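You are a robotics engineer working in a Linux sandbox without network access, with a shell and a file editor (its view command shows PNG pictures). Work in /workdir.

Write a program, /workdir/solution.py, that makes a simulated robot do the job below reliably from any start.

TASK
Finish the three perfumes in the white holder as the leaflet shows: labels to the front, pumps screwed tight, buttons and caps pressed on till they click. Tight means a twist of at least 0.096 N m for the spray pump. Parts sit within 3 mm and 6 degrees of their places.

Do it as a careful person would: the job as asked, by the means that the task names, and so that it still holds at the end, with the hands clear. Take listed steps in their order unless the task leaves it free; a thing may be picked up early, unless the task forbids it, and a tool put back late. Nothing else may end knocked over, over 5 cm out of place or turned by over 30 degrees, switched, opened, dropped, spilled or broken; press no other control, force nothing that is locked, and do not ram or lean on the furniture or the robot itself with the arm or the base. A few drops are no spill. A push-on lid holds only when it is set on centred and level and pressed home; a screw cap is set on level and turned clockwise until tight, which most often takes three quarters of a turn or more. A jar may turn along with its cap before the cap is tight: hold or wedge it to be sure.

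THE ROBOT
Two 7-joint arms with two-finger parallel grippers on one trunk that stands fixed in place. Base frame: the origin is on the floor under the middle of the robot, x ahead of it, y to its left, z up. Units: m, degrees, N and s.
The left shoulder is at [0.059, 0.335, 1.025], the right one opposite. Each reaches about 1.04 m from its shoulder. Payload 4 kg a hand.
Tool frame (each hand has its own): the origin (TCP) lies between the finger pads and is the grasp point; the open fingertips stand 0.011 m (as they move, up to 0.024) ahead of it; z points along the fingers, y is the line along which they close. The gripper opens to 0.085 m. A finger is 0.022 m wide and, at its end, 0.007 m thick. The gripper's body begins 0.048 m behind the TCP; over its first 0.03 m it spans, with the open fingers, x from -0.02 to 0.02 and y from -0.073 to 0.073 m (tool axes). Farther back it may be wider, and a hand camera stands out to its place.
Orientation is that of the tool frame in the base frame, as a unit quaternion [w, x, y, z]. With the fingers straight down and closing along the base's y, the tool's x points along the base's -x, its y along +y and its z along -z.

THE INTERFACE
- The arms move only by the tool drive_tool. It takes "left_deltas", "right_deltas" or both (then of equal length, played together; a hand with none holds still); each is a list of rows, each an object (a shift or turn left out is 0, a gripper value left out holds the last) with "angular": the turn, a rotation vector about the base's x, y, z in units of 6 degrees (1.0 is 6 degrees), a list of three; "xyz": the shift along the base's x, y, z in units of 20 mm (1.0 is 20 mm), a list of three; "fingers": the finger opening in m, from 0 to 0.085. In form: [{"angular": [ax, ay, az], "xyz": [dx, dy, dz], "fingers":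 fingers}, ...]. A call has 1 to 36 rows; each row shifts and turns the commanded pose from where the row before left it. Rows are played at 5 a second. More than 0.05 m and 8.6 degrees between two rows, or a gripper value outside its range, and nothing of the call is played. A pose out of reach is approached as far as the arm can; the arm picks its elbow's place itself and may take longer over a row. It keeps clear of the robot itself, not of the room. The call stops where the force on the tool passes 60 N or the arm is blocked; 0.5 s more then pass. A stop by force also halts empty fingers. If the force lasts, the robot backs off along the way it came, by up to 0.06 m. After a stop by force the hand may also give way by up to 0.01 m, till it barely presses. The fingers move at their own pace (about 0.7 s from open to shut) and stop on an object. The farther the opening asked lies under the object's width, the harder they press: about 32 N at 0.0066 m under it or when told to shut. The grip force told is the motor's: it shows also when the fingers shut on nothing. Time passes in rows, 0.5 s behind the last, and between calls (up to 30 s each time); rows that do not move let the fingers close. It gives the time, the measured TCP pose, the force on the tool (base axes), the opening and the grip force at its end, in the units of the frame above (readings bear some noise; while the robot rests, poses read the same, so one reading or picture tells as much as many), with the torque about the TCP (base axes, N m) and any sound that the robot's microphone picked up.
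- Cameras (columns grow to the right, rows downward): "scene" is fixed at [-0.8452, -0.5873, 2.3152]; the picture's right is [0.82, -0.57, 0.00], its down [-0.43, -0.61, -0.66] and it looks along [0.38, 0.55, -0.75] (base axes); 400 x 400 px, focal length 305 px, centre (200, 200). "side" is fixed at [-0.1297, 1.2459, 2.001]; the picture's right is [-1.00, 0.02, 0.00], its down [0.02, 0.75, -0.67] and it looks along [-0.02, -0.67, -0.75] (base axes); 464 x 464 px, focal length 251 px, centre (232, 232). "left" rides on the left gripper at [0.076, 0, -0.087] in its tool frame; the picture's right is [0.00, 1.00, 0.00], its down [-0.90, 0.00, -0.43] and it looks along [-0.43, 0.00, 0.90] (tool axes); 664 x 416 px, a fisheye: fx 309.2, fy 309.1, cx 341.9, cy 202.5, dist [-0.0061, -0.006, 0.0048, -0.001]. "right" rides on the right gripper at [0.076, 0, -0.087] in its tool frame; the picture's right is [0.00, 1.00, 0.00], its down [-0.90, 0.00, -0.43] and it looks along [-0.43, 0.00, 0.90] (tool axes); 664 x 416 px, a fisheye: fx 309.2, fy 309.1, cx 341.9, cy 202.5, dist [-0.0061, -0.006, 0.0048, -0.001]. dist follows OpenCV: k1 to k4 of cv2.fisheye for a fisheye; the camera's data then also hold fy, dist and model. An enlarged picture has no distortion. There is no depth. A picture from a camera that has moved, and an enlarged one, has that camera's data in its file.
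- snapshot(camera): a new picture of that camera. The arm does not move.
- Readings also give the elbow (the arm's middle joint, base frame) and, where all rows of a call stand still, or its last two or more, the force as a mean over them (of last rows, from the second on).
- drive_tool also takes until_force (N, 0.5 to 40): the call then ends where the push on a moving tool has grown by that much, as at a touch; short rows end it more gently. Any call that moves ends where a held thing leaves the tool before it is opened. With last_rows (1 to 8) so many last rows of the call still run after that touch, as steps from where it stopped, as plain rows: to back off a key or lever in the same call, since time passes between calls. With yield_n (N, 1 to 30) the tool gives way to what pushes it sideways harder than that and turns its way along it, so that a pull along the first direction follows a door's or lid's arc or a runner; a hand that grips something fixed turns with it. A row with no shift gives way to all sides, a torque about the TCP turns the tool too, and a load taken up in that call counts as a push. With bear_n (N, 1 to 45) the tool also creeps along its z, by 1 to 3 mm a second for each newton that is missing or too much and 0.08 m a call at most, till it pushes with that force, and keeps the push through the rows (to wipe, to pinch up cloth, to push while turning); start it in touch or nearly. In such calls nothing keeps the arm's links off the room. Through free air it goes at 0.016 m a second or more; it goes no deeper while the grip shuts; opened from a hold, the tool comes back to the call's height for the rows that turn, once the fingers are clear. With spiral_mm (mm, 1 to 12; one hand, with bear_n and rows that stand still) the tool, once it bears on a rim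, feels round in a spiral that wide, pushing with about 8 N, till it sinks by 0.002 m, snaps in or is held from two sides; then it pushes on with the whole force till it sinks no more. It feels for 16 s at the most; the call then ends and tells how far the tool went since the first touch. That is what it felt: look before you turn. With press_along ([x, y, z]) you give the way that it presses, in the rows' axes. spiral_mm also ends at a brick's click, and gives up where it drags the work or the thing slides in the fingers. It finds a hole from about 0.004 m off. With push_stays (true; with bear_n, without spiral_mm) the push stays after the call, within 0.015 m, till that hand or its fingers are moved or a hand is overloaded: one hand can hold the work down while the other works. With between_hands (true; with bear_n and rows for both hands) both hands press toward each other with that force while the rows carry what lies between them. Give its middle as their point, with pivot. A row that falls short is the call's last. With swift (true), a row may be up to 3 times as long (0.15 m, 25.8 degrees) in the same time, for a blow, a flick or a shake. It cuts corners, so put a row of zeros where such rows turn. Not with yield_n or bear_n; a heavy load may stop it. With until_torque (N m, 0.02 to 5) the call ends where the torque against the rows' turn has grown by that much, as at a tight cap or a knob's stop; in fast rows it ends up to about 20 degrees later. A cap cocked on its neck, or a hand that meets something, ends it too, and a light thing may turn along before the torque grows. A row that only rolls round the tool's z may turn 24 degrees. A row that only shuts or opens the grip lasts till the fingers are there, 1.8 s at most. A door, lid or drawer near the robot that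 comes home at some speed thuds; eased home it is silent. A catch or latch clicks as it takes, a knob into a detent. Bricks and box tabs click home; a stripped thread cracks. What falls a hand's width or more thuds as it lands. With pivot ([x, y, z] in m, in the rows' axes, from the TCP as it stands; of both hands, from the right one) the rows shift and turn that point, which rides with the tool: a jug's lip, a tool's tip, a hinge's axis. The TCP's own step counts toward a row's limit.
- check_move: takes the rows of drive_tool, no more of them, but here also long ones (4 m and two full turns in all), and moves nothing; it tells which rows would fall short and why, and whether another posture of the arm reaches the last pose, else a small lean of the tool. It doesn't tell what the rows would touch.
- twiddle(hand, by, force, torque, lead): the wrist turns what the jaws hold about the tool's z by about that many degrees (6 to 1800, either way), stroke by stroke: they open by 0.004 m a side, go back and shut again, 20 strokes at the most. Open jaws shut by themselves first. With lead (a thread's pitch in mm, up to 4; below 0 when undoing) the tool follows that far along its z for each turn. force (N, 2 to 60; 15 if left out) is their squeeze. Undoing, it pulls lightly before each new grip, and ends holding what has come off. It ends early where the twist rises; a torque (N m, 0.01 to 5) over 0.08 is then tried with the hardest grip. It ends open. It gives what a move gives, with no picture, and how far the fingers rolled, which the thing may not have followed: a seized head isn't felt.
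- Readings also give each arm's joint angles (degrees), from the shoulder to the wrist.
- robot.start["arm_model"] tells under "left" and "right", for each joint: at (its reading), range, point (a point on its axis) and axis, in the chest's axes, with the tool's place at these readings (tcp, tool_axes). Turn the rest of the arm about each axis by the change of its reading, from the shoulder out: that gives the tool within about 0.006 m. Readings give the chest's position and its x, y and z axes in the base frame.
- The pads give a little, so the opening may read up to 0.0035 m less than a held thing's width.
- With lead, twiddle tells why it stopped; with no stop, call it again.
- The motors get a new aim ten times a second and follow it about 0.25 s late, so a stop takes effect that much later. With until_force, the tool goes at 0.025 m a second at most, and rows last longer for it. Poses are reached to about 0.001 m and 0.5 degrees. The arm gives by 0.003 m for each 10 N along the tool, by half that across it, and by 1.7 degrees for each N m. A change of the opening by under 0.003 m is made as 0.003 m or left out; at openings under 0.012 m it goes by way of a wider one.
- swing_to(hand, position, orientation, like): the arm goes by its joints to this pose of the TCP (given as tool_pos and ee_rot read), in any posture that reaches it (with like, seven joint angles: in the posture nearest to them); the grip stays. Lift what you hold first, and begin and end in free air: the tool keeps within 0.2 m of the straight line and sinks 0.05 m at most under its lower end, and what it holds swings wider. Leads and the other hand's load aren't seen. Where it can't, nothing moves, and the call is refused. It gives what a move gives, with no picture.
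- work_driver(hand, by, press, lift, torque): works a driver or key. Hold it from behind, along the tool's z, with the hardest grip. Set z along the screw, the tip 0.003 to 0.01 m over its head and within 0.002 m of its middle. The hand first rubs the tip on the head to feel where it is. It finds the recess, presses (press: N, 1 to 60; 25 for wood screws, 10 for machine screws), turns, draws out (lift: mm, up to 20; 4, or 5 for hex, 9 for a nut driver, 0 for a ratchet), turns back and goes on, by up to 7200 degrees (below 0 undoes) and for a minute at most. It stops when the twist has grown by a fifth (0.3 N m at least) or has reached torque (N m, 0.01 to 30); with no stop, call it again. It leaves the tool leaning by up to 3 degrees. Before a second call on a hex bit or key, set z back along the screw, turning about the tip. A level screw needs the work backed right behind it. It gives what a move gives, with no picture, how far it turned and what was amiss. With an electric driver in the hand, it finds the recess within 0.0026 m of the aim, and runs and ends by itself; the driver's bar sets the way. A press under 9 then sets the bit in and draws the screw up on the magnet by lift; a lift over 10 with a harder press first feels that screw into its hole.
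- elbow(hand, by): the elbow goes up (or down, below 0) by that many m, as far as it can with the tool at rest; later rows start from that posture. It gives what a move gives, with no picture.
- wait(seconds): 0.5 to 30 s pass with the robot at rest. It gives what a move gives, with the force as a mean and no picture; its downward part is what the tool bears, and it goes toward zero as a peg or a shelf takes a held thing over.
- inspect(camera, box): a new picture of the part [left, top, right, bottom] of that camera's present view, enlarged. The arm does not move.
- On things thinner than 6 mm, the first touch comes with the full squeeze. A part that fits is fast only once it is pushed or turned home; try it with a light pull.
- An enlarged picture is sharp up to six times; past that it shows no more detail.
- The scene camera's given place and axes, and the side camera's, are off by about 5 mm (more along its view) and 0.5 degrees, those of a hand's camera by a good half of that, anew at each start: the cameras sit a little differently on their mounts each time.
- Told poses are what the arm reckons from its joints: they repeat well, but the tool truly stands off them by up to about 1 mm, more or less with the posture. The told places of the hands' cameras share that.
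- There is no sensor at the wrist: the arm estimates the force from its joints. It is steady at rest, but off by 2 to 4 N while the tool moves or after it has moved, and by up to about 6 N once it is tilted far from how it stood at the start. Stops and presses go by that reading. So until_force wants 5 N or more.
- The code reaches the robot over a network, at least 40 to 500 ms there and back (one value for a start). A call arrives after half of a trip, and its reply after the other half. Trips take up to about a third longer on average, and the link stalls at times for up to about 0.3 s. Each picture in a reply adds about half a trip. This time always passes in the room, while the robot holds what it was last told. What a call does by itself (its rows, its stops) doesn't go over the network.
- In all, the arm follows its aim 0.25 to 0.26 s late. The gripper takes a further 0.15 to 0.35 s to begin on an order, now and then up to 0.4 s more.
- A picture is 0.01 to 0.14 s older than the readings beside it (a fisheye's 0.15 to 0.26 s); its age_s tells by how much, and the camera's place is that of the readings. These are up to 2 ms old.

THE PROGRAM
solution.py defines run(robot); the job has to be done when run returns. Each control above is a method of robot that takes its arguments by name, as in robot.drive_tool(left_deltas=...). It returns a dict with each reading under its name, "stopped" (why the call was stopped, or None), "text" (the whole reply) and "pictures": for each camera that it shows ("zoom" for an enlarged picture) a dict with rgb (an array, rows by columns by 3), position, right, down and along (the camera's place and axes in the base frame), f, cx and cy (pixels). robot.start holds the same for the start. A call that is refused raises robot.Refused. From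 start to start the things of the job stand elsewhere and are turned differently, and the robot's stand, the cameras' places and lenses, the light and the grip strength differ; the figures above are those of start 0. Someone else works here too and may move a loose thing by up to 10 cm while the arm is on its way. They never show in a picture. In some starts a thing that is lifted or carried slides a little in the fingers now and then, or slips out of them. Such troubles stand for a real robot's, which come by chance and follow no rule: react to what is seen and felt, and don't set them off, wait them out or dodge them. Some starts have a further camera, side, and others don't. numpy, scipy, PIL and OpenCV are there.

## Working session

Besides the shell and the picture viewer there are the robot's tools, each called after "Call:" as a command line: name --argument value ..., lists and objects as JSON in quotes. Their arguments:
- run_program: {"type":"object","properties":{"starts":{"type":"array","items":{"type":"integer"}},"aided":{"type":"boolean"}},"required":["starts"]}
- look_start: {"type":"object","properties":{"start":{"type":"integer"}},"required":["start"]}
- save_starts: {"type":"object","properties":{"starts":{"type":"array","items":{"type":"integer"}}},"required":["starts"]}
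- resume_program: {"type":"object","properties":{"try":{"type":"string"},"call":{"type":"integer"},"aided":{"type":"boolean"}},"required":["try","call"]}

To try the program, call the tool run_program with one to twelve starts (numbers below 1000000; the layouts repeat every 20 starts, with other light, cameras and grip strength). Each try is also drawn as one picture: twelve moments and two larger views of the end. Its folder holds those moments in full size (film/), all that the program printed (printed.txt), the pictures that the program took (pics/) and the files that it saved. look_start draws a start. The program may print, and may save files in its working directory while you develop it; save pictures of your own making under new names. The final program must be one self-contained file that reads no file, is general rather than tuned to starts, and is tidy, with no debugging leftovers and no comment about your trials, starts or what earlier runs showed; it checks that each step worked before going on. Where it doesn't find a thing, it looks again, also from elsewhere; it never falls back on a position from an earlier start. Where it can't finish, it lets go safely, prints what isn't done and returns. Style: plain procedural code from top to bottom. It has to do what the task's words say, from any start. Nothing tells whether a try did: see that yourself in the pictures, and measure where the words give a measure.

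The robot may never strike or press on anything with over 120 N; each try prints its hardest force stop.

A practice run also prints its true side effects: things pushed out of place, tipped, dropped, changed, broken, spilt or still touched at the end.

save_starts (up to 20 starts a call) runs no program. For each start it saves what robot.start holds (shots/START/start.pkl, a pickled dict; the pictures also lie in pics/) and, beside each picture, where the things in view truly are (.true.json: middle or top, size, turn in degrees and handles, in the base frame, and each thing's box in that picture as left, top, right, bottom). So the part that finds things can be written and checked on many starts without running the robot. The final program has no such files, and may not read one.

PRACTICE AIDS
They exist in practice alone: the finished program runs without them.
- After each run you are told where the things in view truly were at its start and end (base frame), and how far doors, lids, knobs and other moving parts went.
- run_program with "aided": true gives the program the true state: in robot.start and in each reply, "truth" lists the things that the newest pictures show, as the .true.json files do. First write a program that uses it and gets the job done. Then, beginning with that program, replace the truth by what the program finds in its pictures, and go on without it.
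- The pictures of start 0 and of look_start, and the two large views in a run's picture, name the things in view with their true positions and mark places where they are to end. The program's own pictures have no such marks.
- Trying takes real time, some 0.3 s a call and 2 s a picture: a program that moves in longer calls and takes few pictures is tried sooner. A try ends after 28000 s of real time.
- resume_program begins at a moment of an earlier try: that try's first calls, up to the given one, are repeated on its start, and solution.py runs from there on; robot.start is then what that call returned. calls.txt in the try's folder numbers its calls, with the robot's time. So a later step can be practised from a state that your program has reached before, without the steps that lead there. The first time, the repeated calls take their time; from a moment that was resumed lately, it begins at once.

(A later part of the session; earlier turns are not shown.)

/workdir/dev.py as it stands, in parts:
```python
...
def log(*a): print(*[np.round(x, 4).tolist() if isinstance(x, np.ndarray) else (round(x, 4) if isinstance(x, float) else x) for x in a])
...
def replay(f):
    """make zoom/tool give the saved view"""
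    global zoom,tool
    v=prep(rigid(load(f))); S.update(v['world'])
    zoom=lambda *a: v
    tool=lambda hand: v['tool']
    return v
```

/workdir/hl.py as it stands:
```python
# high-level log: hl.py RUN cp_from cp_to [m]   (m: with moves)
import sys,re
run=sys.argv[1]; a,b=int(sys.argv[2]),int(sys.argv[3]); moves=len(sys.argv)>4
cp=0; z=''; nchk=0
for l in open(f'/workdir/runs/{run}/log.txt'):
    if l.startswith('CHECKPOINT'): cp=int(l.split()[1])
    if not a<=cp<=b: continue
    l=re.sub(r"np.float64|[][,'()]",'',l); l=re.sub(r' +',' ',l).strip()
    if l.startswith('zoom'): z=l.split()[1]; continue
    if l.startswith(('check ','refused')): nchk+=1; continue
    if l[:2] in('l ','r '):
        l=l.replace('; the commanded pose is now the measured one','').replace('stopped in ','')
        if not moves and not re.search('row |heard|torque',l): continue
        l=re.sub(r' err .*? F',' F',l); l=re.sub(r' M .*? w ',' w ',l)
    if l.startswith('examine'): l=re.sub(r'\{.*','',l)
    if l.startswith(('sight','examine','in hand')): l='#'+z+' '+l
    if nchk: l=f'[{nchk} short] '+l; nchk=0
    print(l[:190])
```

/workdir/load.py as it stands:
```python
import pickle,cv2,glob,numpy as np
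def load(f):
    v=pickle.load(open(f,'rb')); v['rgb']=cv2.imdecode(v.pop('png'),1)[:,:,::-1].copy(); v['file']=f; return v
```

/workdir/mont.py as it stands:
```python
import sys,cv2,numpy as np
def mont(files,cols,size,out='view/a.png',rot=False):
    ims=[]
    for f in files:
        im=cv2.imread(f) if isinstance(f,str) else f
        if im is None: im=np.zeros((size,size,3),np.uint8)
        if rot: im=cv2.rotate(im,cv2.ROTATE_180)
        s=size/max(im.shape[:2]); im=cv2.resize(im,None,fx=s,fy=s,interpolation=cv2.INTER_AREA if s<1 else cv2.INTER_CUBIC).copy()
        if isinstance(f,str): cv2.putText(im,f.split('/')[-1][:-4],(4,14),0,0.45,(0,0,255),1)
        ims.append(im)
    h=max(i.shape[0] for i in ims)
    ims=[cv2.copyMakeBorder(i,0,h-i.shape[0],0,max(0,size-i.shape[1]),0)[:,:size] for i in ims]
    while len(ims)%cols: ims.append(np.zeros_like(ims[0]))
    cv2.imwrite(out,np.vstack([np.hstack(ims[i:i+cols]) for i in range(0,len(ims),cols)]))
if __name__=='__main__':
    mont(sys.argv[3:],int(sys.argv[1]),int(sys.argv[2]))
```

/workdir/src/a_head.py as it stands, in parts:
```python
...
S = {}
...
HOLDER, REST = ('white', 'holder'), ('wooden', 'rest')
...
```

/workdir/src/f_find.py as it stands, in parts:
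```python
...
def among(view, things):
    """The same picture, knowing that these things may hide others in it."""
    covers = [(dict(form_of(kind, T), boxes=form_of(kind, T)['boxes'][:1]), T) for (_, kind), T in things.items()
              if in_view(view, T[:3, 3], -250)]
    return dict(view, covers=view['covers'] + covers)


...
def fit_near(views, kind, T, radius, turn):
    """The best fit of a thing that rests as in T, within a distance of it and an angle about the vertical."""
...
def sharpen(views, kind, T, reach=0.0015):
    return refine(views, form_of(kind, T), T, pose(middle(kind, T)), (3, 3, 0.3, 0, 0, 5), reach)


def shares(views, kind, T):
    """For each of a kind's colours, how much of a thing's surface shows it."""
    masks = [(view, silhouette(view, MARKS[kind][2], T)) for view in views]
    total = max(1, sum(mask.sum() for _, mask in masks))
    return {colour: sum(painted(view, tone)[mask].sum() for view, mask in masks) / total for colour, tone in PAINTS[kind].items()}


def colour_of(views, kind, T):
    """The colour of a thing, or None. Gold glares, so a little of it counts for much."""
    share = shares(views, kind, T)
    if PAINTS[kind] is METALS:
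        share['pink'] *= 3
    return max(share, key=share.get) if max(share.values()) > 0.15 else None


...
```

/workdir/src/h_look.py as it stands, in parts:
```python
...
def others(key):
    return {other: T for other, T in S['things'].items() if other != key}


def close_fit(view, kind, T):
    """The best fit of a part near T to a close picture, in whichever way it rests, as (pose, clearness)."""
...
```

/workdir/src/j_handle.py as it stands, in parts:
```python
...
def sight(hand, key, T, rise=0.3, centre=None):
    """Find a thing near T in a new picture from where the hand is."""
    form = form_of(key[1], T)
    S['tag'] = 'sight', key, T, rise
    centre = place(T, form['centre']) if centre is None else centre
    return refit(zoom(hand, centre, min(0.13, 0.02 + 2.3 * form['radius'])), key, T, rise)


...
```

```bash
cd /workdir && cat src/d_shapes.py src/e_fit.py
```

```text
# ------------------------------------------------------------------ shapes
# Sizes in mm. A part's frame has its origin in the middle of its foot (a pump's: of its flange), z up its axis
# and a label toward -x. The frames of the holder and the pump rest lie in their tops.

def frame(x, y, z):
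    """The closed outline of a rectangle; one of x, y and z is a number, the others are ranges."""
    flat = [np.isscalar(v) for v in (x, y, z)].index(True)
    a, b = [v for k, v in enumerate((x, y, z)) if k != flat]
    return np.insert(np.array([(a[i], b[j]) for i, j in ((0, 0), (1, 0), (1, 1), (0, 1), (0, 0))], float), flat, (x, y, z)[flat], 1)


def circle(x, y, z, r):
    turn = np.linspace(0, 2 * np.pi, 17)
    return np.column_stack([x + r * np.cos(turn), y + r * np.sin(turn), z + 0 * turn])


def rounded(box, r):
    """The edges of a box that are rounded with radius r: each as its axis, and its offset toward both faces."""
    inner = np.array(box) + [r, -r]
    corners = list(itertools.product((0, 1), repeat=3))
    return [(inner[range(3), a], inner[range(3), b], r * (np.add(a, b) - 1))
            for a, b in itertools.combinations(corners, 2) if abs(np.subtract(a, b)).sum() == 1]


def shape(lines=(), bevels=(), rings=(), walls=(), drums=(), boxes=(), glass=()):
    """Sharp and rounded edges, rings (r, z), round walls (r, z, r, z), solid drums (r, z, z), solid and clear boxes."""
    hulls = [np.array(list(itertools.product(*box))) * MM for box in (*boxes, *glass)]
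    hulls += [np.vstack([circle(0, 0, z, r) for z in ends]) * MM for r, *ends in drums]
    lines = [np.array(line) * MM for line in lines]
    corners = np.vstack(hulls or lines)
    centre = (corners.min(0) + corners.max(0)) / 2
    return dict(lines=lines, bevels=np.reshape(bevels, (-1, 3, 3)) * MM, rings=np.reshape(rings, (-1, 2)) * MM,
                walls=np.reshape(walls, (-1, 4)) * MM, drums=np.reshape(drums, (-1, 3)) * MM,
                boxes=np.reshape(boxes, (-1, 3, 2)) * MM, edges={},
                hulls=hulls, corners=corners, centre=centre, radius=np.linalg.norm(corners - centre, axis=1).max())


COLLAR = dict(rings=[(15, 0), (15, 1.2), (11.1, 15), (10, 16), (7, 20), (2, 28)],
              walls=[(11.1, 1.2, 11.1, 15), (7, 16, 7, 20), (2, 20, 2, 28)],
              drums=[(15, 0, 1.2), (11.1, 0, 15), (10, 15, 16), (7, 16, 20), (2, 20, 28)])
BUTTON = dict(rings=[(3.4, 0), (6.5, 0), (6.5, 15), (5.5, 16)], walls=[(6.5, 0, 6.5, 15)], drums=[(6.5, 0, 15), (5.5, 15, 16)])
SHAPES = {
    'holder': shape([frame((-36, 36), (-125, 125), 0)] + [frame((-16, 16), (y - 24, y + 24), 0) for y in (-80, 0, 80)],
                    boxes=[((-36, 36), (-125, 125), (-25, 0)), ((-12, 12), (-148, 148), (-25, -14))]),
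    'rest': shape([frame((-25, 25), (-85, 85), 0)] + [circle(0, y, 0, 4.5) for y in (-58, 0, 58)],
                  boxes=[((-25, 25), (-85, 85), (-60, 0))]),
    'bottle': shape([frame(-15.1, (-18, 18), (23.3, 56.3))], rounded(((-11, 11), (-19, 19), (8, 56.2)), 3),
                    rings=[(6.9, 80), (4.75, 80), (7.6, 66)], walls=[(7.6, 66, 7.6, 78)], drums=[(6.9, 66, 80), (7.6, 66, 78)],
                    boxes=[((-10.1, 10.1), (-18.1, 18.1), (9, 55.3)), ((-15.1, -14.7), (-18, 18), (23.3, 56.3))],
                    glass=[((-15, 15), (-23, 23), (0, 66))]),
    'collar': shape(**COLLAR),
    'pump': shape(rings=COLLAR['rings'] + [(1.5, -54), (7.5, 0)],
                  walls=COLLAR['walls'] + [(1.5, -54, 1.5, -14), (1.5, -14, 3.5, -8), (3.5, -8, 3.5, 0)],
                  drums=COLLAR['drums'] + [(1.5, -54, -11), (3.5, -11, 0)]),
    'button': shape(**BUTTON),
    'head': shape(**{name: BUTTON[name] + list(np.subtract(COLLAR[name][:-1], drop))
                     for name, drop in (('rings', (0, 22)), ('walls', (0, 22, 0, 22)), ('drums', (0, 22, 22)))}),
    'cap': shape(rings=[(12.5, 0), (16, 0), (16.2, 2), (16.2, 6), (16, 44), (14, 46)], walls=[(16, 6, 16, 44)],
                 drums=[(16, 0, 44), (14, 44, 46)]),
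}


# The middle of each thing as seen from above, its radius there, and the solid that shows its colour.
MARKS = {'holder': ((-25.7, 0, 0), 7, shape(boxes=[((-30, -21), (-4.5, 4.5), (-0.1, 0))])),
         'rest': ((0, 0, 0), 60, shape(boxes=[((-23, 23), (-83, 83), (-0.1, 0))])),
         'cap': ((0, 0, 25), 19, shape(drums=[(14, 9, 44)])),
         'bottle': ((0, 0, 48), 17, shape(boxes=[((-9, 9), (-18, 18), (50, 55))])),
         'pump': ((0, 0, 8), 12, shape(drums=[(10, 1, 15)])),
         'button': ((0, 0, 8), 7.5, shape(drums=[(5.7, 1, 15)]))}
PALM = (-20, 20), (-73, 73), (-100, -55)


def fingertip(opening):
    """How far the fingertips stand ahead of the TCP."""
    return 0.0105 + 0.05715 * (np.sqrt(1 - (0.655 - (0.085 - opening) / 0.1143) ** 2) - 0.756)


def jaws(opening):
    """The boxes of the fingers and their links in the tool frame; the two pads come first."""
    y, tip = opening / 2 / MM, fingertip(opening) / MM
    return [((-x, x), sorted((side * (y + a), side * (y + b))), (tip - c, tip - d))
            for x, a, b, c, d in ((11, 0, 7.5, 37.5, 0), (7.5, 7.5, 14, 42, 6.5), (18, 0, 33, 60, 38)) for side in (-1, 1)]


def gripper(opening):
    """The boxes of the fingers, their outer links, the hand's body, its camera and the wrist."""
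    y, z = np.linspace((opening / 2 / MM + 33, fingertip(opening) / MM - 45), (min(74, 63 + 200 * opening), -64 - 280 * opening), 4).T
    links = [((-19, 19), (-y[n + 1], y[n + 1]), (z[n + 1] if n < 2 else -100, z[n])) for n in range(3)]
    return np.array(jaws(opening) + links + [((-56, 100), (-16, 16), (-125, -83)), ((-45, 45), (-45, 45), (-250, -100)),
                                             ((0, 85), (-47, 47), (-175, -137)), ((-60, 60), (-60, 60), (-370, -250))]) * MM


def pad_edges(opening):
    """The edges of the finger pads that the hand's own camera sees."""
    y, tip = opening / 2 / MM, fingertip(opening) / MM
    lines = [[(11, dy, 7), (11, dy, 36.3)] for dy in (0, 1.5, 6.62)] + [
        [(11, 2, 37.33), (11, 6.1, 37.33)], [(-5, 0, 0), (5, 0, 0)], [(-11, 0, 7), (-11, 0, 36.3)],
        [(9.62, 1, 1.38), (9.62, 5.9, 1.38)], [(-10, 0, 37.33), (10, 0, 37.33)]]
    return shape([[(x, side * (y + dy), tip - dz) for x, dy, dz in line] for line in lines for side in (-1, 1)])


def along(line, spacing):
    """Evenly spaced points on the pieces of a line, and the way it runs at each."""
    pieces = [(a, b, max(1, round(np.linalg.norm(b - a) / spacing))) for a, b in zip(line, line[1:])]
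    return np.vstack([np.hstack([a + np.outer((np.arange(n) + 0.5) / n, b - a), np.tile(unit(b - a), (n, 1))])
                      for a, b, n in pieces])


def edges(form, eye, spacing):
    """Points on a shape's edges, and on the outline of its round walls as seen from `eye`, with their directions."""
    if spacing not in form['edges']:
        sharp = [along(line, spacing) for line in form['lines']]
        for r, z in form['rings']:
            turn = np.linspace(0, 2 * np.pi, max(8, round(2 * np.pi * r / spacing)), endpoint=False)
            sharp.append(np.column_stack([r * np.cos(turn), r * np.sin(turn), z + 0 * turn, -np.sin(turn), np.cos(turn), 0 * turn]))
        walls = [along(wall.reshape(2, 2), spacing) for wall in form['walls']]
        bevels = [np.r_[point, bevel[2]] for bevel in form['bevels'] for point in along(bevel[:2], spacing)]
        form['edges'][spacing] = np.vstack(sharp), np.vstack(walls + [np.zeros((0, 4))]), np.reshape(bevels, (-1, 9))
    sharp, walls, bevels = form['edges'][spacing]
    points, ways, outward = np.hsplit(bevels, 3)
    across = unit(np.cross(ways, eye - points))
    against_air = abs((across * np.sign(outward)).sum(1)) > abs(across).max(1)
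    soft = np.hstack([points + outward * np.where(against_air[:, None], abs(across), 0.5 ** 0.5), ways])
    cosine = (walls[:, 0] + walls[:, 2] / walls[:, 3] * (eye[2] - walls[:, 1])) / max(np.hypot(*eye[:2]), 1e-6)
    r, z, dr, dz = np.tile(walls[abs(cosine) < 1], (2, 1)).T
    turn = np.arctan2(eye[1], eye[0]) + np.outer((1, -1), np.arccos(cosine[abs(cosine) < 1])).ravel()
    c, s = np.cos(turn), np.sin(turn)
    return np.hsplit(np.vstack([sharp, soft, np.column_stack([r * c, r * s, z, dr * c, dr * s, dz])]), 2)


def hidden(form, points, eye, grow=-0.00015):
    """Which points the shape's solids hide from `eye`; all in the shape's frame."""
    p, d = points[:, None], (eye - points)[:, None] + 1e-12
    near, far = np.sort((form['boxes'] + [-grow, grow] - p[..., None]) / d[..., None], -1).transpose(3, 0, 1, 2)
    blocked = (np.maximum(near.max(-1), 0) < np.minimum(far.min(-1), 1)).any(1)
    a, b = (d[..., :2] ** 2).sum(-1), (p[..., :2] * d[..., :2]).sum(-1)
    root = np.sqrt(np.maximum(b * b - a * ((p[..., :2] ** 2).sum(-1) - (form['drums'][:, 0] + grow) ** 2), 0))
    near, far = np.sort((form['drums'][:, 1:] + [-grow, grow] - p[..., 2:]) / d[..., 2:], -1).transpose(2, 0, 1)
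    return blocked | (np.maximum(np.maximum(near, (-b - root) / a), 0) < np.minimum(far, (-b + root) / a)).any(1)


# ------------------------------------------------- fitting shapes to pictures

def eye_in(view, T):
    return (view['T'][:3, 3] - T[:3, 3]) @ T[:3, :3]


def pixel_size(view, point):
    return (point - view['T'][:3, 3]) @ view['T'][:3, 2] / view['f']


def outline(view, form, T, spacing):
    """A shape's visible edge points, their pixels and the directions across the edges in the picture."""
    eye = eye_in(view, T)
    points, ways = edges(form, eye, spacing)
    seen = ~hidden(form, points, eye)
    points, ways = place(T, points[seen]), ways[seen] @ T[:3, :3].T
    sight = unit(place(T, form['centre']) - view['T'][:3, 3])
    for other, where in view['covers']:
        offset = place(where, other['centre']) - view['T'][:3, 3]
        if offset @ offset - (offset @ sight) ** 2 < (other['radius'] + form['radius']) ** 2:
            seen = ~hidden(other, (points - where[:3, 3]) @ where[:3, :3], eye_in(view, where), 0.0003)
            points, ways = points[seen], ways[seen]
    pixels = project(view, points)
    run = (project(view, points + 1e-4 * ways) - pixels) * pixel_size(view, points)[:, None] / 1e-4
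    seen = (np.linalg.norm(run, axis=1) > 0.3) & (pixels > 4).all(1) & (pixels < np.array(view['rgb'].shape[1::-1]) - 4).all(1)
    return points[seen], pixels[seen], unit(run[seen, ::-1]) * [1, -1]


def tones(view, blur=1.0):
    """Log brightness, red over green and green over blue."""
    logs = np.log(cv2.GaussianBlur(view['rgb'].astype(np.float32), (0, 0), blur) + 12)
    return logs @ np.array([[1 / 3, 1, 0], [1 / 3, -1, 1], [1 / 3, 0, -1]], np.float32)


def edge_maps(view, blur):
    """How clear an edge there is at each pixel, from 0 to 1, for eight directions."""
    if blur not in view['maps']:
        dy, dx = np.gradient(tones(view, blur) * np.float32([1, 1.5, 1]) * blur, axis=(0, 1))
        across = np.array([np.linalg.norm(np.cos(a) * dx + np.sin(a) * dy, axis=-1) for a in np.arange(8) * np.pi / 8])
        clear = np.maximum(across - np.roll(across, 4, 0), 0)
        view['maps'][blur] = (clear ** 2 / (clear ** 2 + (0.025 + 2 * np.median(across[:, ::5, ::5])) ** 2)).astype(np.float32), (dx, dy)
    return view['maps'][blur]


def direction(normals):
    return np.round(np.arctan2(normals[:, 1], normals[:, 0]) / np.pi * 8).astype(int) % 8


def search(views, form, poses, shifts, grain):
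    """Slide a shape from each pose by the shifts; gives the best fit as (weight of evidence, pose)."""
    found = []
    for T in poses:
        centre, weight = place(T, form['centre']), np.zeros(len(shifts))
        for view in views:
            maps = edge_maps(view, max(1.0, round(grain / pixel_size(view, poses[0][:3, 3]) / 2)))[0]
            _, pixels, normals = outline(view, form, T, 2 * grain)
            slides, cells = (np.round(p).astype(int) @ (1, maps.shape[2]) for p in (project(view, centre + shifts) - project(view, centre), pixels))
            weight += (maps.take(cells + direction(normals) * maps[0].size + slides[:, None], mode='clip') - FAINT).sum(1) * 2 * grain
        found.append((weight.max(), moved(T, shifts[weight.argmax()])))
    return max(found, key=lambda fit: fit[0])


def nearest_edges(view, points, pixels, normals, reach):
    """How far across the outline the picture's edge lies at each point (m), and how clear it is."""
    size = pixel_size(view, points)
    blur = 1.0 if reach < 6 * size.mean() else 2.0
    maps, slopes = edge_maps(view, blur)
    steps = np.arange(-np.ceil(reach / size.mean()) - 1, np.ceil(reach / size.mean()) + 1.1, 0.5)
    u, v = (pixels[:, None] + steps[:, None] * normals[:, None]).astype(np.float32).transpose(2, 0, 1)
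    dx, dy = (cv2.remap(slope, u, v, cv2.INTER_LINEAR) for slope in slopes)
    steep = np.linalg.norm(dx * normals[:, None, :1] + dy * normals[:, None, 1:], axis=-1)
    clear = map_coordinates(maps, [direction(normals)[:, None] + 0 * u, v, u], order=1)
    peak = (steep >= np.roll(steep, 1, 1)) & (steep > np.roll(steep, -1, 1)) & (abs(steps) < steps[-1] - 0.4)
    merit = peak * clear * np.exp(-0.5 * (steps * size[:, None] / reach) ** 2)
    n, k = np.arange(len(pixels)), np.clip((merit * steep ** 0.3).argmax(1), 1, len(steps) - 2)
    a, b, c = steep[n, k - 1], steep[n, k], steep[n, k + 1]
    return (steps[k] + 0.5 * np.clip((a - c) / (2 * (a - 2 * b + c) - 1e-9), -0.5, 0.5)) * size, merit[n, k]


def nudged(T, axes, change):
    return axes @ pose(change[:3] * MM, rot(change[3:])) @ np.linalg.inv(axes) @ T


def refine(views, form, T, axes, slack, reach):
    """Draw a shape onto the edges in the pictures. It may shift along and turn about `axes` by about `slack` (mm, degrees).

    Gives the pose, the mean clearness of its edges and their weight of evidence."""
    slack, change = np.array(slack, float), np.zeros(6)
    finest = max(0.0003, 0.8 * min(pixel_size(view, T[:3, 3]) for view in views))
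    for reach in np.r_[np.geomspace(max(reach, finest), finest, 5), finest]:
        rows = []
        for view in views:
            points, pixels, normals = outline(view, form, nudged(T, axes, change), 0.001)
            if len(points):
                slopes = [((project(view, place(nudged(np.eye(4), axes, 0.01 * step), points)) - pixels) * normals).sum(1)
                          * pixel_size(view, points) / 0.01 for step in np.eye(6)]
                rows.append(np.column_stack([*slopes, *nearest_edges(view, points, pixels, normals, reach)]))
        if not rows:
            return T, 0.0, 0.0
        rows = np.vstack(rows)
        slopes, offsets, clear, step = rows[:, :6] * slack, rows[:, 6], rows[:, 7], np.zeros(6)
        for _ in range(4):
            weight = clear / (1 + ((offsets - slopes @ step) / (0.4 * reach)) ** 2) / (2 * finest) ** 2
            step = np.linalg.solve(slopes.T * weight @ slopes + np.eye(6), slopes.T * weight @ offsets - change / (slack + 1e-9))
        change = change + step * slack
    return nudged(T, axes, change), clear.sum() / (len(clear) + 5), (clear - FAINT).sum() * 0.001


def calibrate(hand, view):
    """Find how a hand's camera really sits on its mount from a picture of the open fingers; tells whether they showed."""
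    form, camera, grid = pad_edges(view['width']), view['T'], np.arange(-6, 6.1, 0.5) * MM
    view = dict(view, covers=[])
    shifts = np.array(list(itertools.product(grid, grid))) @ camera[:3, :2].T
    poses = [moved(view['tool'], depth * MM * camera[:3, 2]) for depth in range(-12, 13, 2)]
    T = search([view], form, poses, shifts, 0.0006)[1]
    T, clear, _ = refine([view], form, T, camera, (4, 4, 6, 0.35, 0.35, 0.35), 0.0015)
    if clear > 0.65:
        S['mount'][hand] = np.linalg.inv(T) @ camera
    return clear > 0.65
```

```bash
cd /workdir && python rp.py 026_start46 2 520 96 97 2>&1 | tail -3; cat rp.py | head -30
```

```text
96 sight ('pink', 'cap') [0.6722, -0.3241, 0.7559] [-0.0, -0.7, -0.0] 0.8036 194
97 sight ('pink', 'cap') [0.6727, -0.3239, 0.7559] [0.5, 0.2, -0.0] 0.2657 -13
# replay sight / held fits of a run and draw them: rp.py RUN cols size idx...
from dev import *
import dev
d=sys.argv[1]; ims=[]
for i in map(int,sys.argv[4:]):
    v=replay(f'runs/{d}/v{i:03d}.pkl'); t=v['tag']; print(i,end=' ')
    if t[0]=='held':
        try: dev.look_in_hand(v['hand'])
        except Trouble as e: print(e)
        k=t[1][1]; ims.append(crop(v,[(SHAPES[k],v['tool']@S['held'][1])],0.03+2*SHAPES[k]['radius']))
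    elif t[0]=='sight':
        T,c=dev.sight(v['hand'],t[1],t[2],*t[3:]); k=t[1][1]; w=among(v,others(t[1]))
        if S['held']: w['covers'].append((SHAPES[S['held'][0][1]],v['tool']@S['held'][1]))
        ims.append(crop(w,[(form_of(k,T),T)],0.03+2*form_of(k,T)['radius']))
    else:
        T0=S['things'].get(t,pose(v['centre'])); w=among(v,others(t)); T,c=close_fit(w,t[1],T0); log(t,T[:3,3],T[:3,2],c)
        ims.append(crop(w,[(form_of(t[1],T),T)],0.03+2*SHAPES[t[1]]['radius']))
mont(ims,int(sys.argv[2]),int(sys.argv[3]))
```

View /workdir/view/a.png

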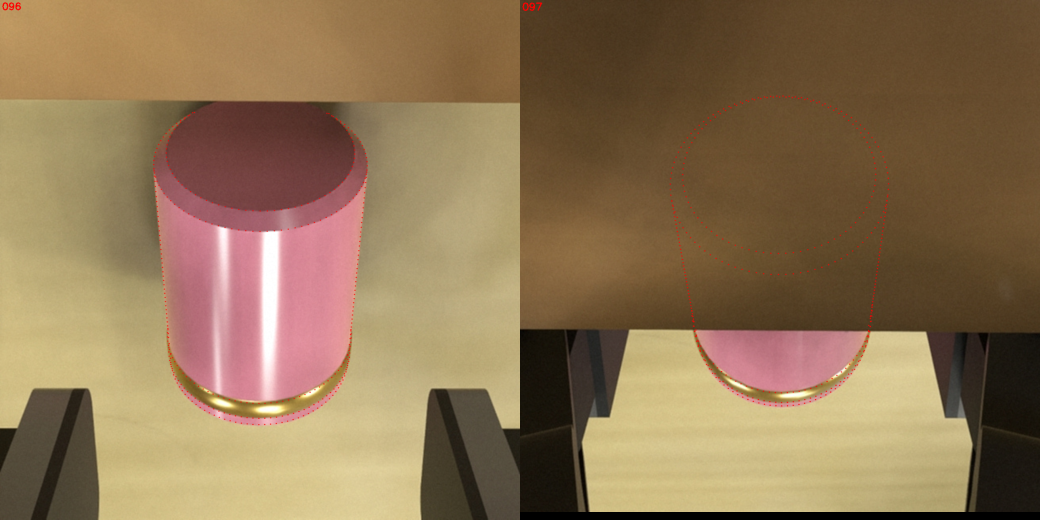

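```bash
cd /workdir && cat src/f_find.py; python - <<'E'
from dev import *
v=replay('runs/026_start46/v097.pkl')
print({k:np.round(T[:3,3],3).tolist() for k,T in S['things'].items()}); print(v['T'][:3,3], v['tool'][:3,3]); print(S['things'].get(REST))
E
```

```text
# ------------------------------------------------------------ finding things

def pixel_grid(view):
    return np.moveaxis(np.indices(view['rgb'].shape[:2])[::-1], 0, -1)


def learn_table(hand, views):
    """The table's hue as this hand's camera shows it."""
    samples = []
    for view in views:
        x, y, _ = np.moveaxis(cast(view, pixel_grid(view), TABLE), -1, 0)
        samples.append(tones(view)[(0.5 < x) & (x < 0.8) & (-0.15 < y) & (y < 0.5)])
    S['hue'][hand] = np.median(np.vstack(samples), 0)[1:]


def shades(view):
    """Each pixel's tone against the table's."""
    if 'shades' not in view['maps']:
        tone = tones(view, 1.2) - np.float32([0, *S['hue'][view['hand']]])
        alike = np.linalg.norm(tone[..., 1:], axis=-1) < 0.08
        tone[..., 0] -= np.median(tone[alike, 0]) if alike.sum() > 2000 else np.percentile(tone[..., 0], 70)
        view['maps']['shades'] = tone
    return view['maps']['shades']


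def silhouette(view, form, T, grow=0):
    mask = np.zeros(view['rgb'].shape[:2], np.uint8)
    for points in form['hulls']:
        points = place(T, points)
        points = points[(points - view['T'][:3, 3]) @ view['T'][:3, 2] > 0.02]
        if len(points) > 2:
            cv2.fillConvexPoly(mask, cv2.convexHull(np.round(project(view, points)).astype(np.int32)), 1)
    kernel = cv2.getStructuringElement(cv2.MORPH_ELLIPSE, (2 * abs(grow) + 1,) * 2)
    return (cv2.dilate if grow > 0 else cv2.erode)(mask, kernel) > 0


def foreign(view):
    """The pixels that do not look like the table."""
    if 'foreign' not in view['maps']:
        light, red, yellow = np.moveaxis(shades(view), -1, 0)
        view['maps']['foreign'] = np.hypot(red / 0.07, (yellow + 0.08 * np.minimum(light, 0)) / 0.13) > 1
    return view['maps']['foreign']


def lookup(view, mask, points):
    """A mask's value at the pictures of points, and False outside the picture."""
    u, v = np.moveaxis(project(view, points).astype(np.float32), -1, 0)
    return cv2.remap(mask.astype(np.uint8), u, v, cv2.INTER_NEAREST) > 0


def ground():
    """The middles of the map's cells, 4 mm apart, at the table's height."""
    x, y = np.meshgrid(np.arange(MAP[0][0], MAP[1][0], 0.004), np.arange(MAP[0][1], MAP[1][1], 0.004), indexing='ij')
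    return np.dstack([x + 0.002, y + 0.002, TABLE + 0 * x])


def learn_edges(views):
    """The table's front edge and its right one."""
    cells = ground()
    bare = np.any([lookup(view, ~foreign(view), cells) for view in views], 0)
    _, labels, stats, _ = cv2.connectedComponentsWithStats(cv2.erode(bare.astype(np.uint8), np.ones((3, 3))))
    top = labels == 1 + stats[1:, cv2.CC_STAT_AREA].argmax()
    S['edges'] = (np.percentile(cells[top.argmax(0)[top.any(0)], 0, 0], 30) - 0.006,
                  np.percentile(cells[0, top.argmax(1)[top.any(1)], 1], 30) - 0.006)


def on_table(points, margin=0.0):
    return (points[..., 0] > S['edges'][0] + margin) & (points[..., 1] > S['edges'][1] + margin) & (points[..., 0] < 0.97)


def painted(view, tone):
    """The pixels that are close to a tone."""
    if tone not in view['maps']:
        distance = np.linalg.norm((shades(view) - np.float32(tone)) * np.float32([0.3, 1.3, 1]), axis=-1)
        view['maps'][tone] = foreign(view) & (distance < 0.12 + 0.25 * np.hypot(*tone[1:]))
    return view['maps'][tone]


def upright(T):
    return T[2, 2] > 0.9


def form_of(kind, T):
    """The shape that a thing shows: a standing pump has its tube hidden, and a fitted button is one with its pump."""
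    if kind == 'button' and T[2, 3] > TABLE + 0.09:
        return SHAPES['head']
    return SHAPES['collar' if kind == 'pump' and upright(T) else kind]


def middle(kind, T):
    return place(T, np.array(MARKS[kind][0]) * MM)


def attitudes(kind):
    """The ways in which a thing can rest on a surface at height 0, the likeliest first."""
    lying, flipped = rot(Y, -90), rot(Y, 180)
    turns = {'bottle': [np.eye(3), lying, rot(Y, 90), lying @ rot(Z, 90), lying @ rot(Z, -90)], 'pump': [rot(Y, -104.5)],
             'cap': [lying, np.eye(3), flipped], 'button': [lying, np.eye(3), flipped]}.get(kind, [np.eye(3)])
    points = SHAPES[kind]['corners']
    return [pose(-(R @ MARKS[kind][0] * MM) * [1, 1, 0] - (points @ R[2]).min() * Z, R) for R in turns]


def spun(T, point, degrees):
    """A pose turned about the vertical through a point."""
    return pose(point, rot(Z, degrees)) @ pose(-np.asarray(point)) @ T


def flat_grid(radius, step):
    side = np.arange(-round(radius / step), round(radius / step) + 1) * step
    return np.array([(x, y, 0) for x in side for y in side if np.hypot(x, y) <= radius + step / 2])


def in_view(view, point, border=15):
    pixel, ahead = project(view, point), (point - view['T'][:3, 3]) @ view['T'][:3, 2]
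    return ahead > 0.03 and (pixel > border).all() and (pixel < np.array(view['rgb'].shape[1::-1]) - border).all()


def among(view, things):
    """The same picture, knowing that these things may hide others in it."""
    covers = [(dict(form_of(kind, T), boxes=form_of(kind, T)['boxes'][:1]), T) for (_, kind), T in things.items()
              if in_view(view, T[:3, 3], -250)]
    return dict(view, covers=view['covers'] + covers)


def unexplained(view, things, rim=0.002):
    """The pixels on the table that show neither the table nor a known thing."""
    mask = foreign(view) & on_table(cast(view, pixel_grid(view), TABLE), 0.005)
    for form, T in view['covers'][:1] + [(form_of(kind, T), T) for (_, kind), T in things.items()]:
        if in_view(view, T[:3, 3], -400):
            mask = mask & ~silhouette(view, form, T, round(rim / pixel_size(view, T[:3, 3])))
    return mask


def spots(mask, radius, least):
    """The middles of the patches of about this radius (pixels) in a mask."""
    shrink = max(1, int(radius / 5))
    small = cv2.resize(mask.astype(np.float32), None, fx=1 / shrink, fy=1 / shrink, interpolation=cv2.INTER_AREA)
    inner, outer = (cv2.GaussianBlur(small, (0, 0), radius / shrink * k, borderType=cv2.BORDER_CONSTANT) for k in (0.7, 1.4))
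    peak = inner - outer
    v, u = np.nonzero((peak > least) & (peak >= cv2.dilate(peak, np.ones((9, 9)))))
    return (np.column_stack([u, v]) + 0.5) * shrink - 0.5


def fit_near(views, kind, T, radius, turn):
    """The best fit of a thing that rests as in T, within a distance of it and an angle about the vertical."""
    form = form_of(kind, T)
    turn = 0 if abs(T[2, 2]) > 0.9 and not form['lines'] else turn
    step, grain = np.clip(0.25 / form['radius'], 5, 15), max(0.0008, radius / 14, form['radius'] / 70)
    for radius, turn, step in ((radius, turn, step), (2 * grain, min(turn, 0.7 * step), step / 4)):
        poses = [spun(T, middle(kind, T), a) for a in np.arange(-(turn // step), turn // step + 1) * step]
        evidence, T = search(views, form, poses, flat_grid(radius, grain), grain)
    return evidence, T


def sharpen(views, kind, T, reach=0.0015):
    return refine(views, form_of(kind, T), T, pose(middle(kind, T)), (3, 3, 0.3, 0, 0, 5), reach)


def shares(views, kind, T):
    """For each of a kind's colours, how much of a thing's surface shows it."""
    masks = [(view, silhouette(view, MARKS[kind][2], T)) for view in views]
    total = max(1, sum(mask.sum() for _, mask in masks))
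    return {colour: sum(painted(view, tone)[mask].sum() for view, mask in masks) / total for colour, tone in PAINTS[kind].items()}


def colour_of(views, kind, T):
    """The colour of a thing, or None. Gold glares, so a little of it counts for much."""
    share = shares(views, kind, T)
    if PAINTS[kind] is METALS:
        share['pink'] *= 3
    return max(share, key=share.get) if max(share.values()) > 0.15 else None


def apart(view, mask, kind, T):
    """How well a thing's silhouette fills a patch of the mask, and ends with it."""
    step = max(1, round(0.002 / pixel_size(view, T[:3, 3])))
    inner, outer = silhouette(view, MARKS[kind][2], T, -step // 2), silhouette(view, form_of(kind, T), T, step)
    ring = cv2.dilate(outer.astype(np.uint8), np.ones((8 * step + 1,) * 2)).astype(bool) & ~outer
    return 0.4 * foreign(view)[inner].sum() / max(1, inner.sum()) - mask[ring].sum() / max(1, ring.sum())


def first_guesses(view, mask, kind, colours, thorough):
    """The points at which a picture may show a thing of this kind."""
    size = pixel_size(view, cast(view, (view['cx'], view['cy']), TABLE + 0.02))
    radius = MARKS[kind][1] * MM / size
    if PAINTS[kind] is METALS:
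        _, labels, stats, _ = cv2.connectedComponentsWithStats(mask.astype(np.uint8))
        pixels = spots(mask & (thorough | (stats[labels, cv2.CC_STAT_AREA] * size ** 2 < 0.0016)), radius, 0.15 if thorough else 0.24)
        there = cv2.blur(shades(view), (5, 5))[tuple(pixels.astype(int).T[::-1])]
        pixels = pixels[abs(there[:, 1] - 0.25 * there[:, 2]) < 0.12]
    else:
        pixels = np.vstack([spots(mask & painted(view, PAINTS[kind][colour]), radius, 0.13) for colour in colours])
    return list(cast(view, pixels, TABLE + middle(kind, attitudes(kind)[0])[2]))


def candidates(views, kind, colours, things, thorough):
    """Places where the pictures show a thing of this kind, as (merit, pose), the best first."""
    masks, size = [unexplained(view, things) for view in views], MARKS[kind][1] * MM
    points = [p for view, mask in zip(views, masks) for p in first_guesses(view, mask, kind, colours, thorough)]
    ways = attitudes(kind)[:1 if kind == 'bottle' and not thorough else None]
    guesses = [([moved(A, [*p[:2], TABLE]) for A in ways], 0.85 * size, 180) for n, p in enumerate(points)
               if all(np.linalg.norm(p - q) > 0.4 * size for q in points[:n])]
    if kind == 'pump' and REST in things:
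        guesses += [([things[REST] @ pose(y * Y)], 0.004, 0) for y in (-0.058, 0, 0.058)]
    found, taken = [], [middle(other, T) for (_, other), T in things.items() if other in STEPS]
    for poses, radius, turn in guesses:
        seen = [n for n, view in enumerate(views) if in_view(view, middle(kind, poses[0]), min(size, 0.015) / pixel_size(view, poses[0][:3, 3]) + 8)]
        if seen and all(np.linalg.norm(middle(kind, poses[0]) - point) > 0.012 for point in taken):
            T = max((fit_near([views[n] for n in seen], kind, T, radius, turn) for T in poses), key=lambda fit: fit[0])[1]
            fits = [sharpen([views[n]], kind, fit_near([views[n]], kind, T, 0.003, 0)[1]) for n in seen]
            merits = [(clear, apart(views[n], masks[n], kind, there)) for n, (there, clear, _) in zip(seen, fits) if clear]
            if merits:
                found.append((np.mean(merits, 0).sum(), max(fits, key=lambda fit: fit[2])[0]))
    found.sort(key=lambda fit: -fit[0])
    return [fit for n, fit in enumerate(found)
            if all(np.linalg.norm(middle(kind, fit[1]) - middle(kind, other[1])) > 1.4 * size for other in found[:n])]


def identify(views, things):
    """Add to `things` all that the pictures surely show; the large kinds come first."""
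    for kind in PAINTS:
        colours = [colour for colour in PAINTS[kind] if (colour, kind) not in things]
        if colours:
            for merit, T in candidates([among(view, things) for view in views], kind, colours, things, False):
                colour = colour_of([view for view in views if in_view(view, middle(kind, T))], kind, T)
                if merit > SURE[kind] and colour in colours:
                    things.setdefault((colour, kind), T)


def leads(views, key, things):
    """The poses in which the pictures may show a part, the likeliest first."""
    colour, kind = key
    found = []
    for merit, T in candidates([among(view, things) for view in views], kind, [colour], things, True):
        share = shares([view for view in views if in_view(view, middle(kind, T))], kind, T)[colour]
        found.append((merit + 0.3 * min(share, 0.5) - 0.4 * np.linalg.norm((T - things[HOLDER])[:2, 3]), T))
    return [T for _, T in sorted(found, key=lambda lead: -lead[0])]
{('white', 'holder'): [0.685, -0.02, 0.765], ('wooden', 'rest'): [0.56, -0.346, 0.8], ('pink', 'cap'): [0.672, -0.324, 0.756], ('purple', 'bottle'): [0.686, -0.1, 0.748], ('green', 'bottle'): [0.685, -0.02, 0.748], ('pink', 'bottle'): [0.686, 0.059, 0.748], ('purple', 'pump'): [0.684, -0.1, 0.816], ('green', 'pump'): [0.684, -0.02, 0.816], ('pink', 'pump'): [0.684, 0.061, 0.816], ('purple', 'button'): [0.685, -0.101, 0.838], ('green', 'button'): [0.685, -0.021, 0.838], ('pink', 'button'): [0.685, 0.06, 0.838], ('purple', 'cap'): [0.684, -0.101, 0.817], ('green', 'cap'): [0.685, -0.021, 0.817]}
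[ 0.53056774 -0.31108886  0.82834013] [ 0.6342 -0.3211  0.7683]
[[ 0.99571446  0.09248084  0.          0.56016888]
 [-0.09248084  0.99571446  0.         -0.34628832]
 [ 0.          0.          1.          0.80011658]
 [ 0.          0.          0.          1.        ]]
```

```bash
cd /workdir && python hl.py 026_start33 14 14 | cut -c1-150 | head -30; python rp.py 026_start33 4 330 59 65 66 67 2>&1 | tail -4
```

```text
CHECKPOINT 14 green button 640.3 cpu 48
#59 examine green button 0.5603 -0.042 0.7465 0.0413 -0.9991 0.0 0.2479 
[2 short] #65 examine green button 0.5586 -0.0431 0.7465 0.1088 -0.9941 0.0 0.2618 
#66 examine green button 0.5584 -0.043 0.7465 0.1042 -0.9946 0.0 0.247 
#67 examine green button 0.6217 -0.0401 0.7465 -0.8349 0.5505 0.0 0.2467 
#68 examine green button 0.6093 0.8147 0.7465 0.0034 1.0 -0.0 0.4047 
#69 examine green button 0.6311 0.5378 0.7465 -0.9991 0.0413 -0.0 0.3663 
[2 short] #76 examine green button 0.5616 -0.0547 0.7465 -0.9908 0.135 0.0 0.4921 
plan green button 2.0708 right True 0.013 0.024 172.0 0.0 -0.0 17.0 90.0 -0.0 -20.0 0.0 13.0 True
#77 sight green button 0.5637 -0.0542 0.7465 2.1 0.5 0.0 0.5435 32
#78 sight green button 0.5632 -0.0544 0.7465 -0.5 -0.2 -0.0 0.7364 57
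#79 in hand green button -0.1 -0.0 0.1 0.0 0.2 0.0 0.71 first 0.71 35 9 16 21 34 35 35 26 24 24 24 27
#80 sight green pump 0.684 0.0778 0.8157 -0.8 -0.8 -0.3 0.5243 36
miss 1.1 -0.9 7.8
r 828.0 0.6657 0.0726 0.8503 16.1 90.0 0.1 F -0.8 -0.3 1.4 w 0.0128 J 27 76 -27 100 -16 -92 26 ; row 16 right hand: the force on the tool changed by a
insert button 0.4 0.4 -0.3 snap
#81 sight green button 0.6851 0.0788 0.8365 1.2 1.1 -1.5 0.6333 120
59 ('green', 'button') [0.5603, -0.0419, 0.7465] [0.0402, -0.9992, 0.0] 0.2463
65 ('green', 'button') [0.5586, -0.0431, 0.7465] [0.1101, -0.9939, 0.0] 0.2714
66 ('green', 'button') [0.5584, -0.043, 0.7465] [0.1018, -0.9948, 0.0] 0.2518
67 ('green', 'button') [0.6216, -0.04, 0.7465] [-0.8389, 0.5443, 0.0] 0.2656
```

View /workdir/view/a.png

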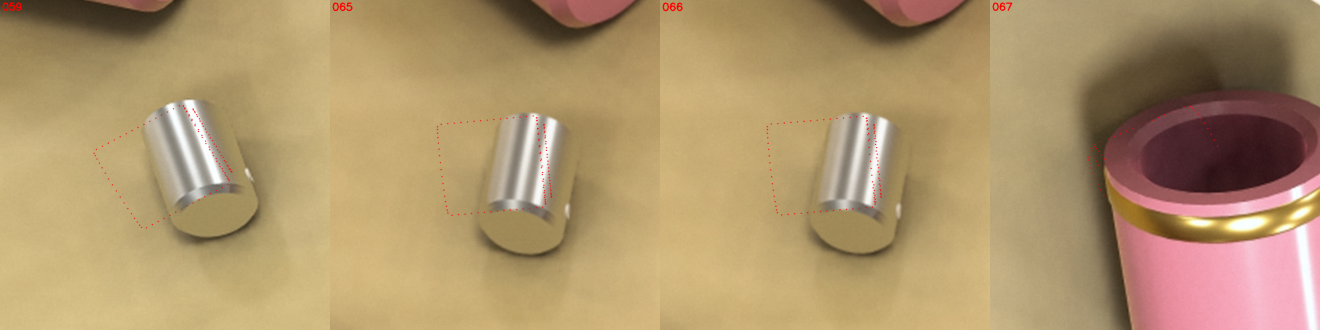

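```bash
cd /workdir && cat > t27.py <<'E'
from dev import *
import dev
v=replay('runs/026_start33/v078.pkl'); Tt=dev.sight(v['hand'],*v['tag'][1:])[0]
for i in (59,65,66,76):
    v=replay(f'runs/026_start33/v{i:03d}.pkl'); w=among(v,others(v['tag']))
    e,T=fit_near([w],'button',Tt,0.003,10); r=sharpen([w],'button',T)
    T2,c=close_fit(w,'button',Tt); r2=sharpen([w],'button',T2)
    log(i,'true',e,r[1],r[2],colour_of([w],'button',r[0]),'found',r2[1],r2[2],shares([w],'button',T2))
E
python t27.py; grep -h "^examine" runs/02[56]_start*/log.txt | python -c "
import sys,re,collections
d=collections.defaultdict(list)
for l in sys.stdin:
    m=re.match(r\"examine \('(\w+)', '(\w+)'\) \[.*?\] \[.*?\] ([\d.]+)\",l); d[m[2],m[1]].append(float(m[3]))
for k in sorted(d): print(k,len(d[k]),' '.join('%.2f'%x for x in sorted(d[k])[:16]))
"
```

```text
sight ('green', 'button') [0.5632, -0.0544, 0.7465] [-0.5, -0.2, -0.0] 0.7271 56
59 true 0.025 0.4883 0.0256 green found 0.241 -0.0046 {'pink': np.float64(0.0), 'green': np.float64(0.553561911529579), 'purple': np.float64(0.0)}
65 true 0.0211 0.4406 0.0195 green found 0.2553 -0.0032 {'pink': np.float64(0.0), 'green': np.float64(0.4637308168906682), 'purple': np.float64(0.0)}
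66 true 0.0172 0.4495 0.0205 green found 0.252 -0.0034 {'pink': np.float64(0.0), 'green': np.float64(0.46913460606647933), 'purple': np.float64(0.0)}
76 true 0.0252 0.4859 0.0253 green found 0.4848 0.0251 {'pink': np.float64(0.0), 'green': np.float64(0.5389246247732146), 'purple': np.float64(0.006844796305459344)}
('bottle', 'green') 26 0.63 0.63 0.64 0.65 0.66 0.67 0.68 0.68 0.69 0.69 0.69 0.69 0.69 0.70 0.70 0.71
('bottle', 'pink') 28 0.55 0.61 0.63 0.63 0.63 0.64 0.65 0.65 0.66 0.66 0.67 0.68 0.68 0.68 0.68 0.70
('bottle', 'purple') 26 0.64 0.66 0.66 0.66 0.66 0.67 0.67 0.67 0.68 0.70 0.70 0.70 0.71 0.72 0.73 0.74
('button', 'green') 26 0.25 0.25 0.25 0.26 0.37 0.40 0.48 0.49 0.52 0.52 0.53 0.53 0.55 0.56 0.57 0.58
('button', 'pink') 22 0.01 0.64 0.68 0.69 0.70 0.72 0.72 0.73 0.74 0.74 0.75 0.75 0.76 0.76 0.76 0.77
('button', 'purple') 19 0.66 0.67 0.68 0.70 0.71 0.71 0.72 0.73 0.73 0.75 0.78 0.78 0.78 0.78 0.78 0.80
('cap', 'green') 27 0.06 0.12 0.39 0.59 0.63 0.63 0.64 0.65 0.66 0.66 0.67 0.67 0.67 0.68 0.68 0.68
('cap', 'pink') 32 0.03 0.03 0.15 0.23 0.63 0.65 0.70 0.71 0.71 0.72 0.72 0.73 0.74 0.76 0.76 0.77
('cap', 'purple') 16 0.65 0.69 0.70 0.73 0.73 0.74 0.74 0.74 0.74 0.76 0.77 0.78 0.78 0.79 0.80 0.80
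('pump', 'green') 31 0.47 0.48 0.49 0.49 0.49 0.50 0.51 0.52 0.52 0.53 0.53 0.53 0.53 0.54 0.54 0.55
('pump', 'pink') 46 0.09 0.15 0.16 0.54 0.56 0.57 0.58 0.58 0.58 0.59 0.59 0.59 0.59 0.60 0.60 0.60
('pump', 'purple') 28 0.06 0.15 0.15 0.48 0.60 0.60 0.60 0.60 0.62 0.62 0.62 0.63 0.63 0.64 0.65 0.65
```

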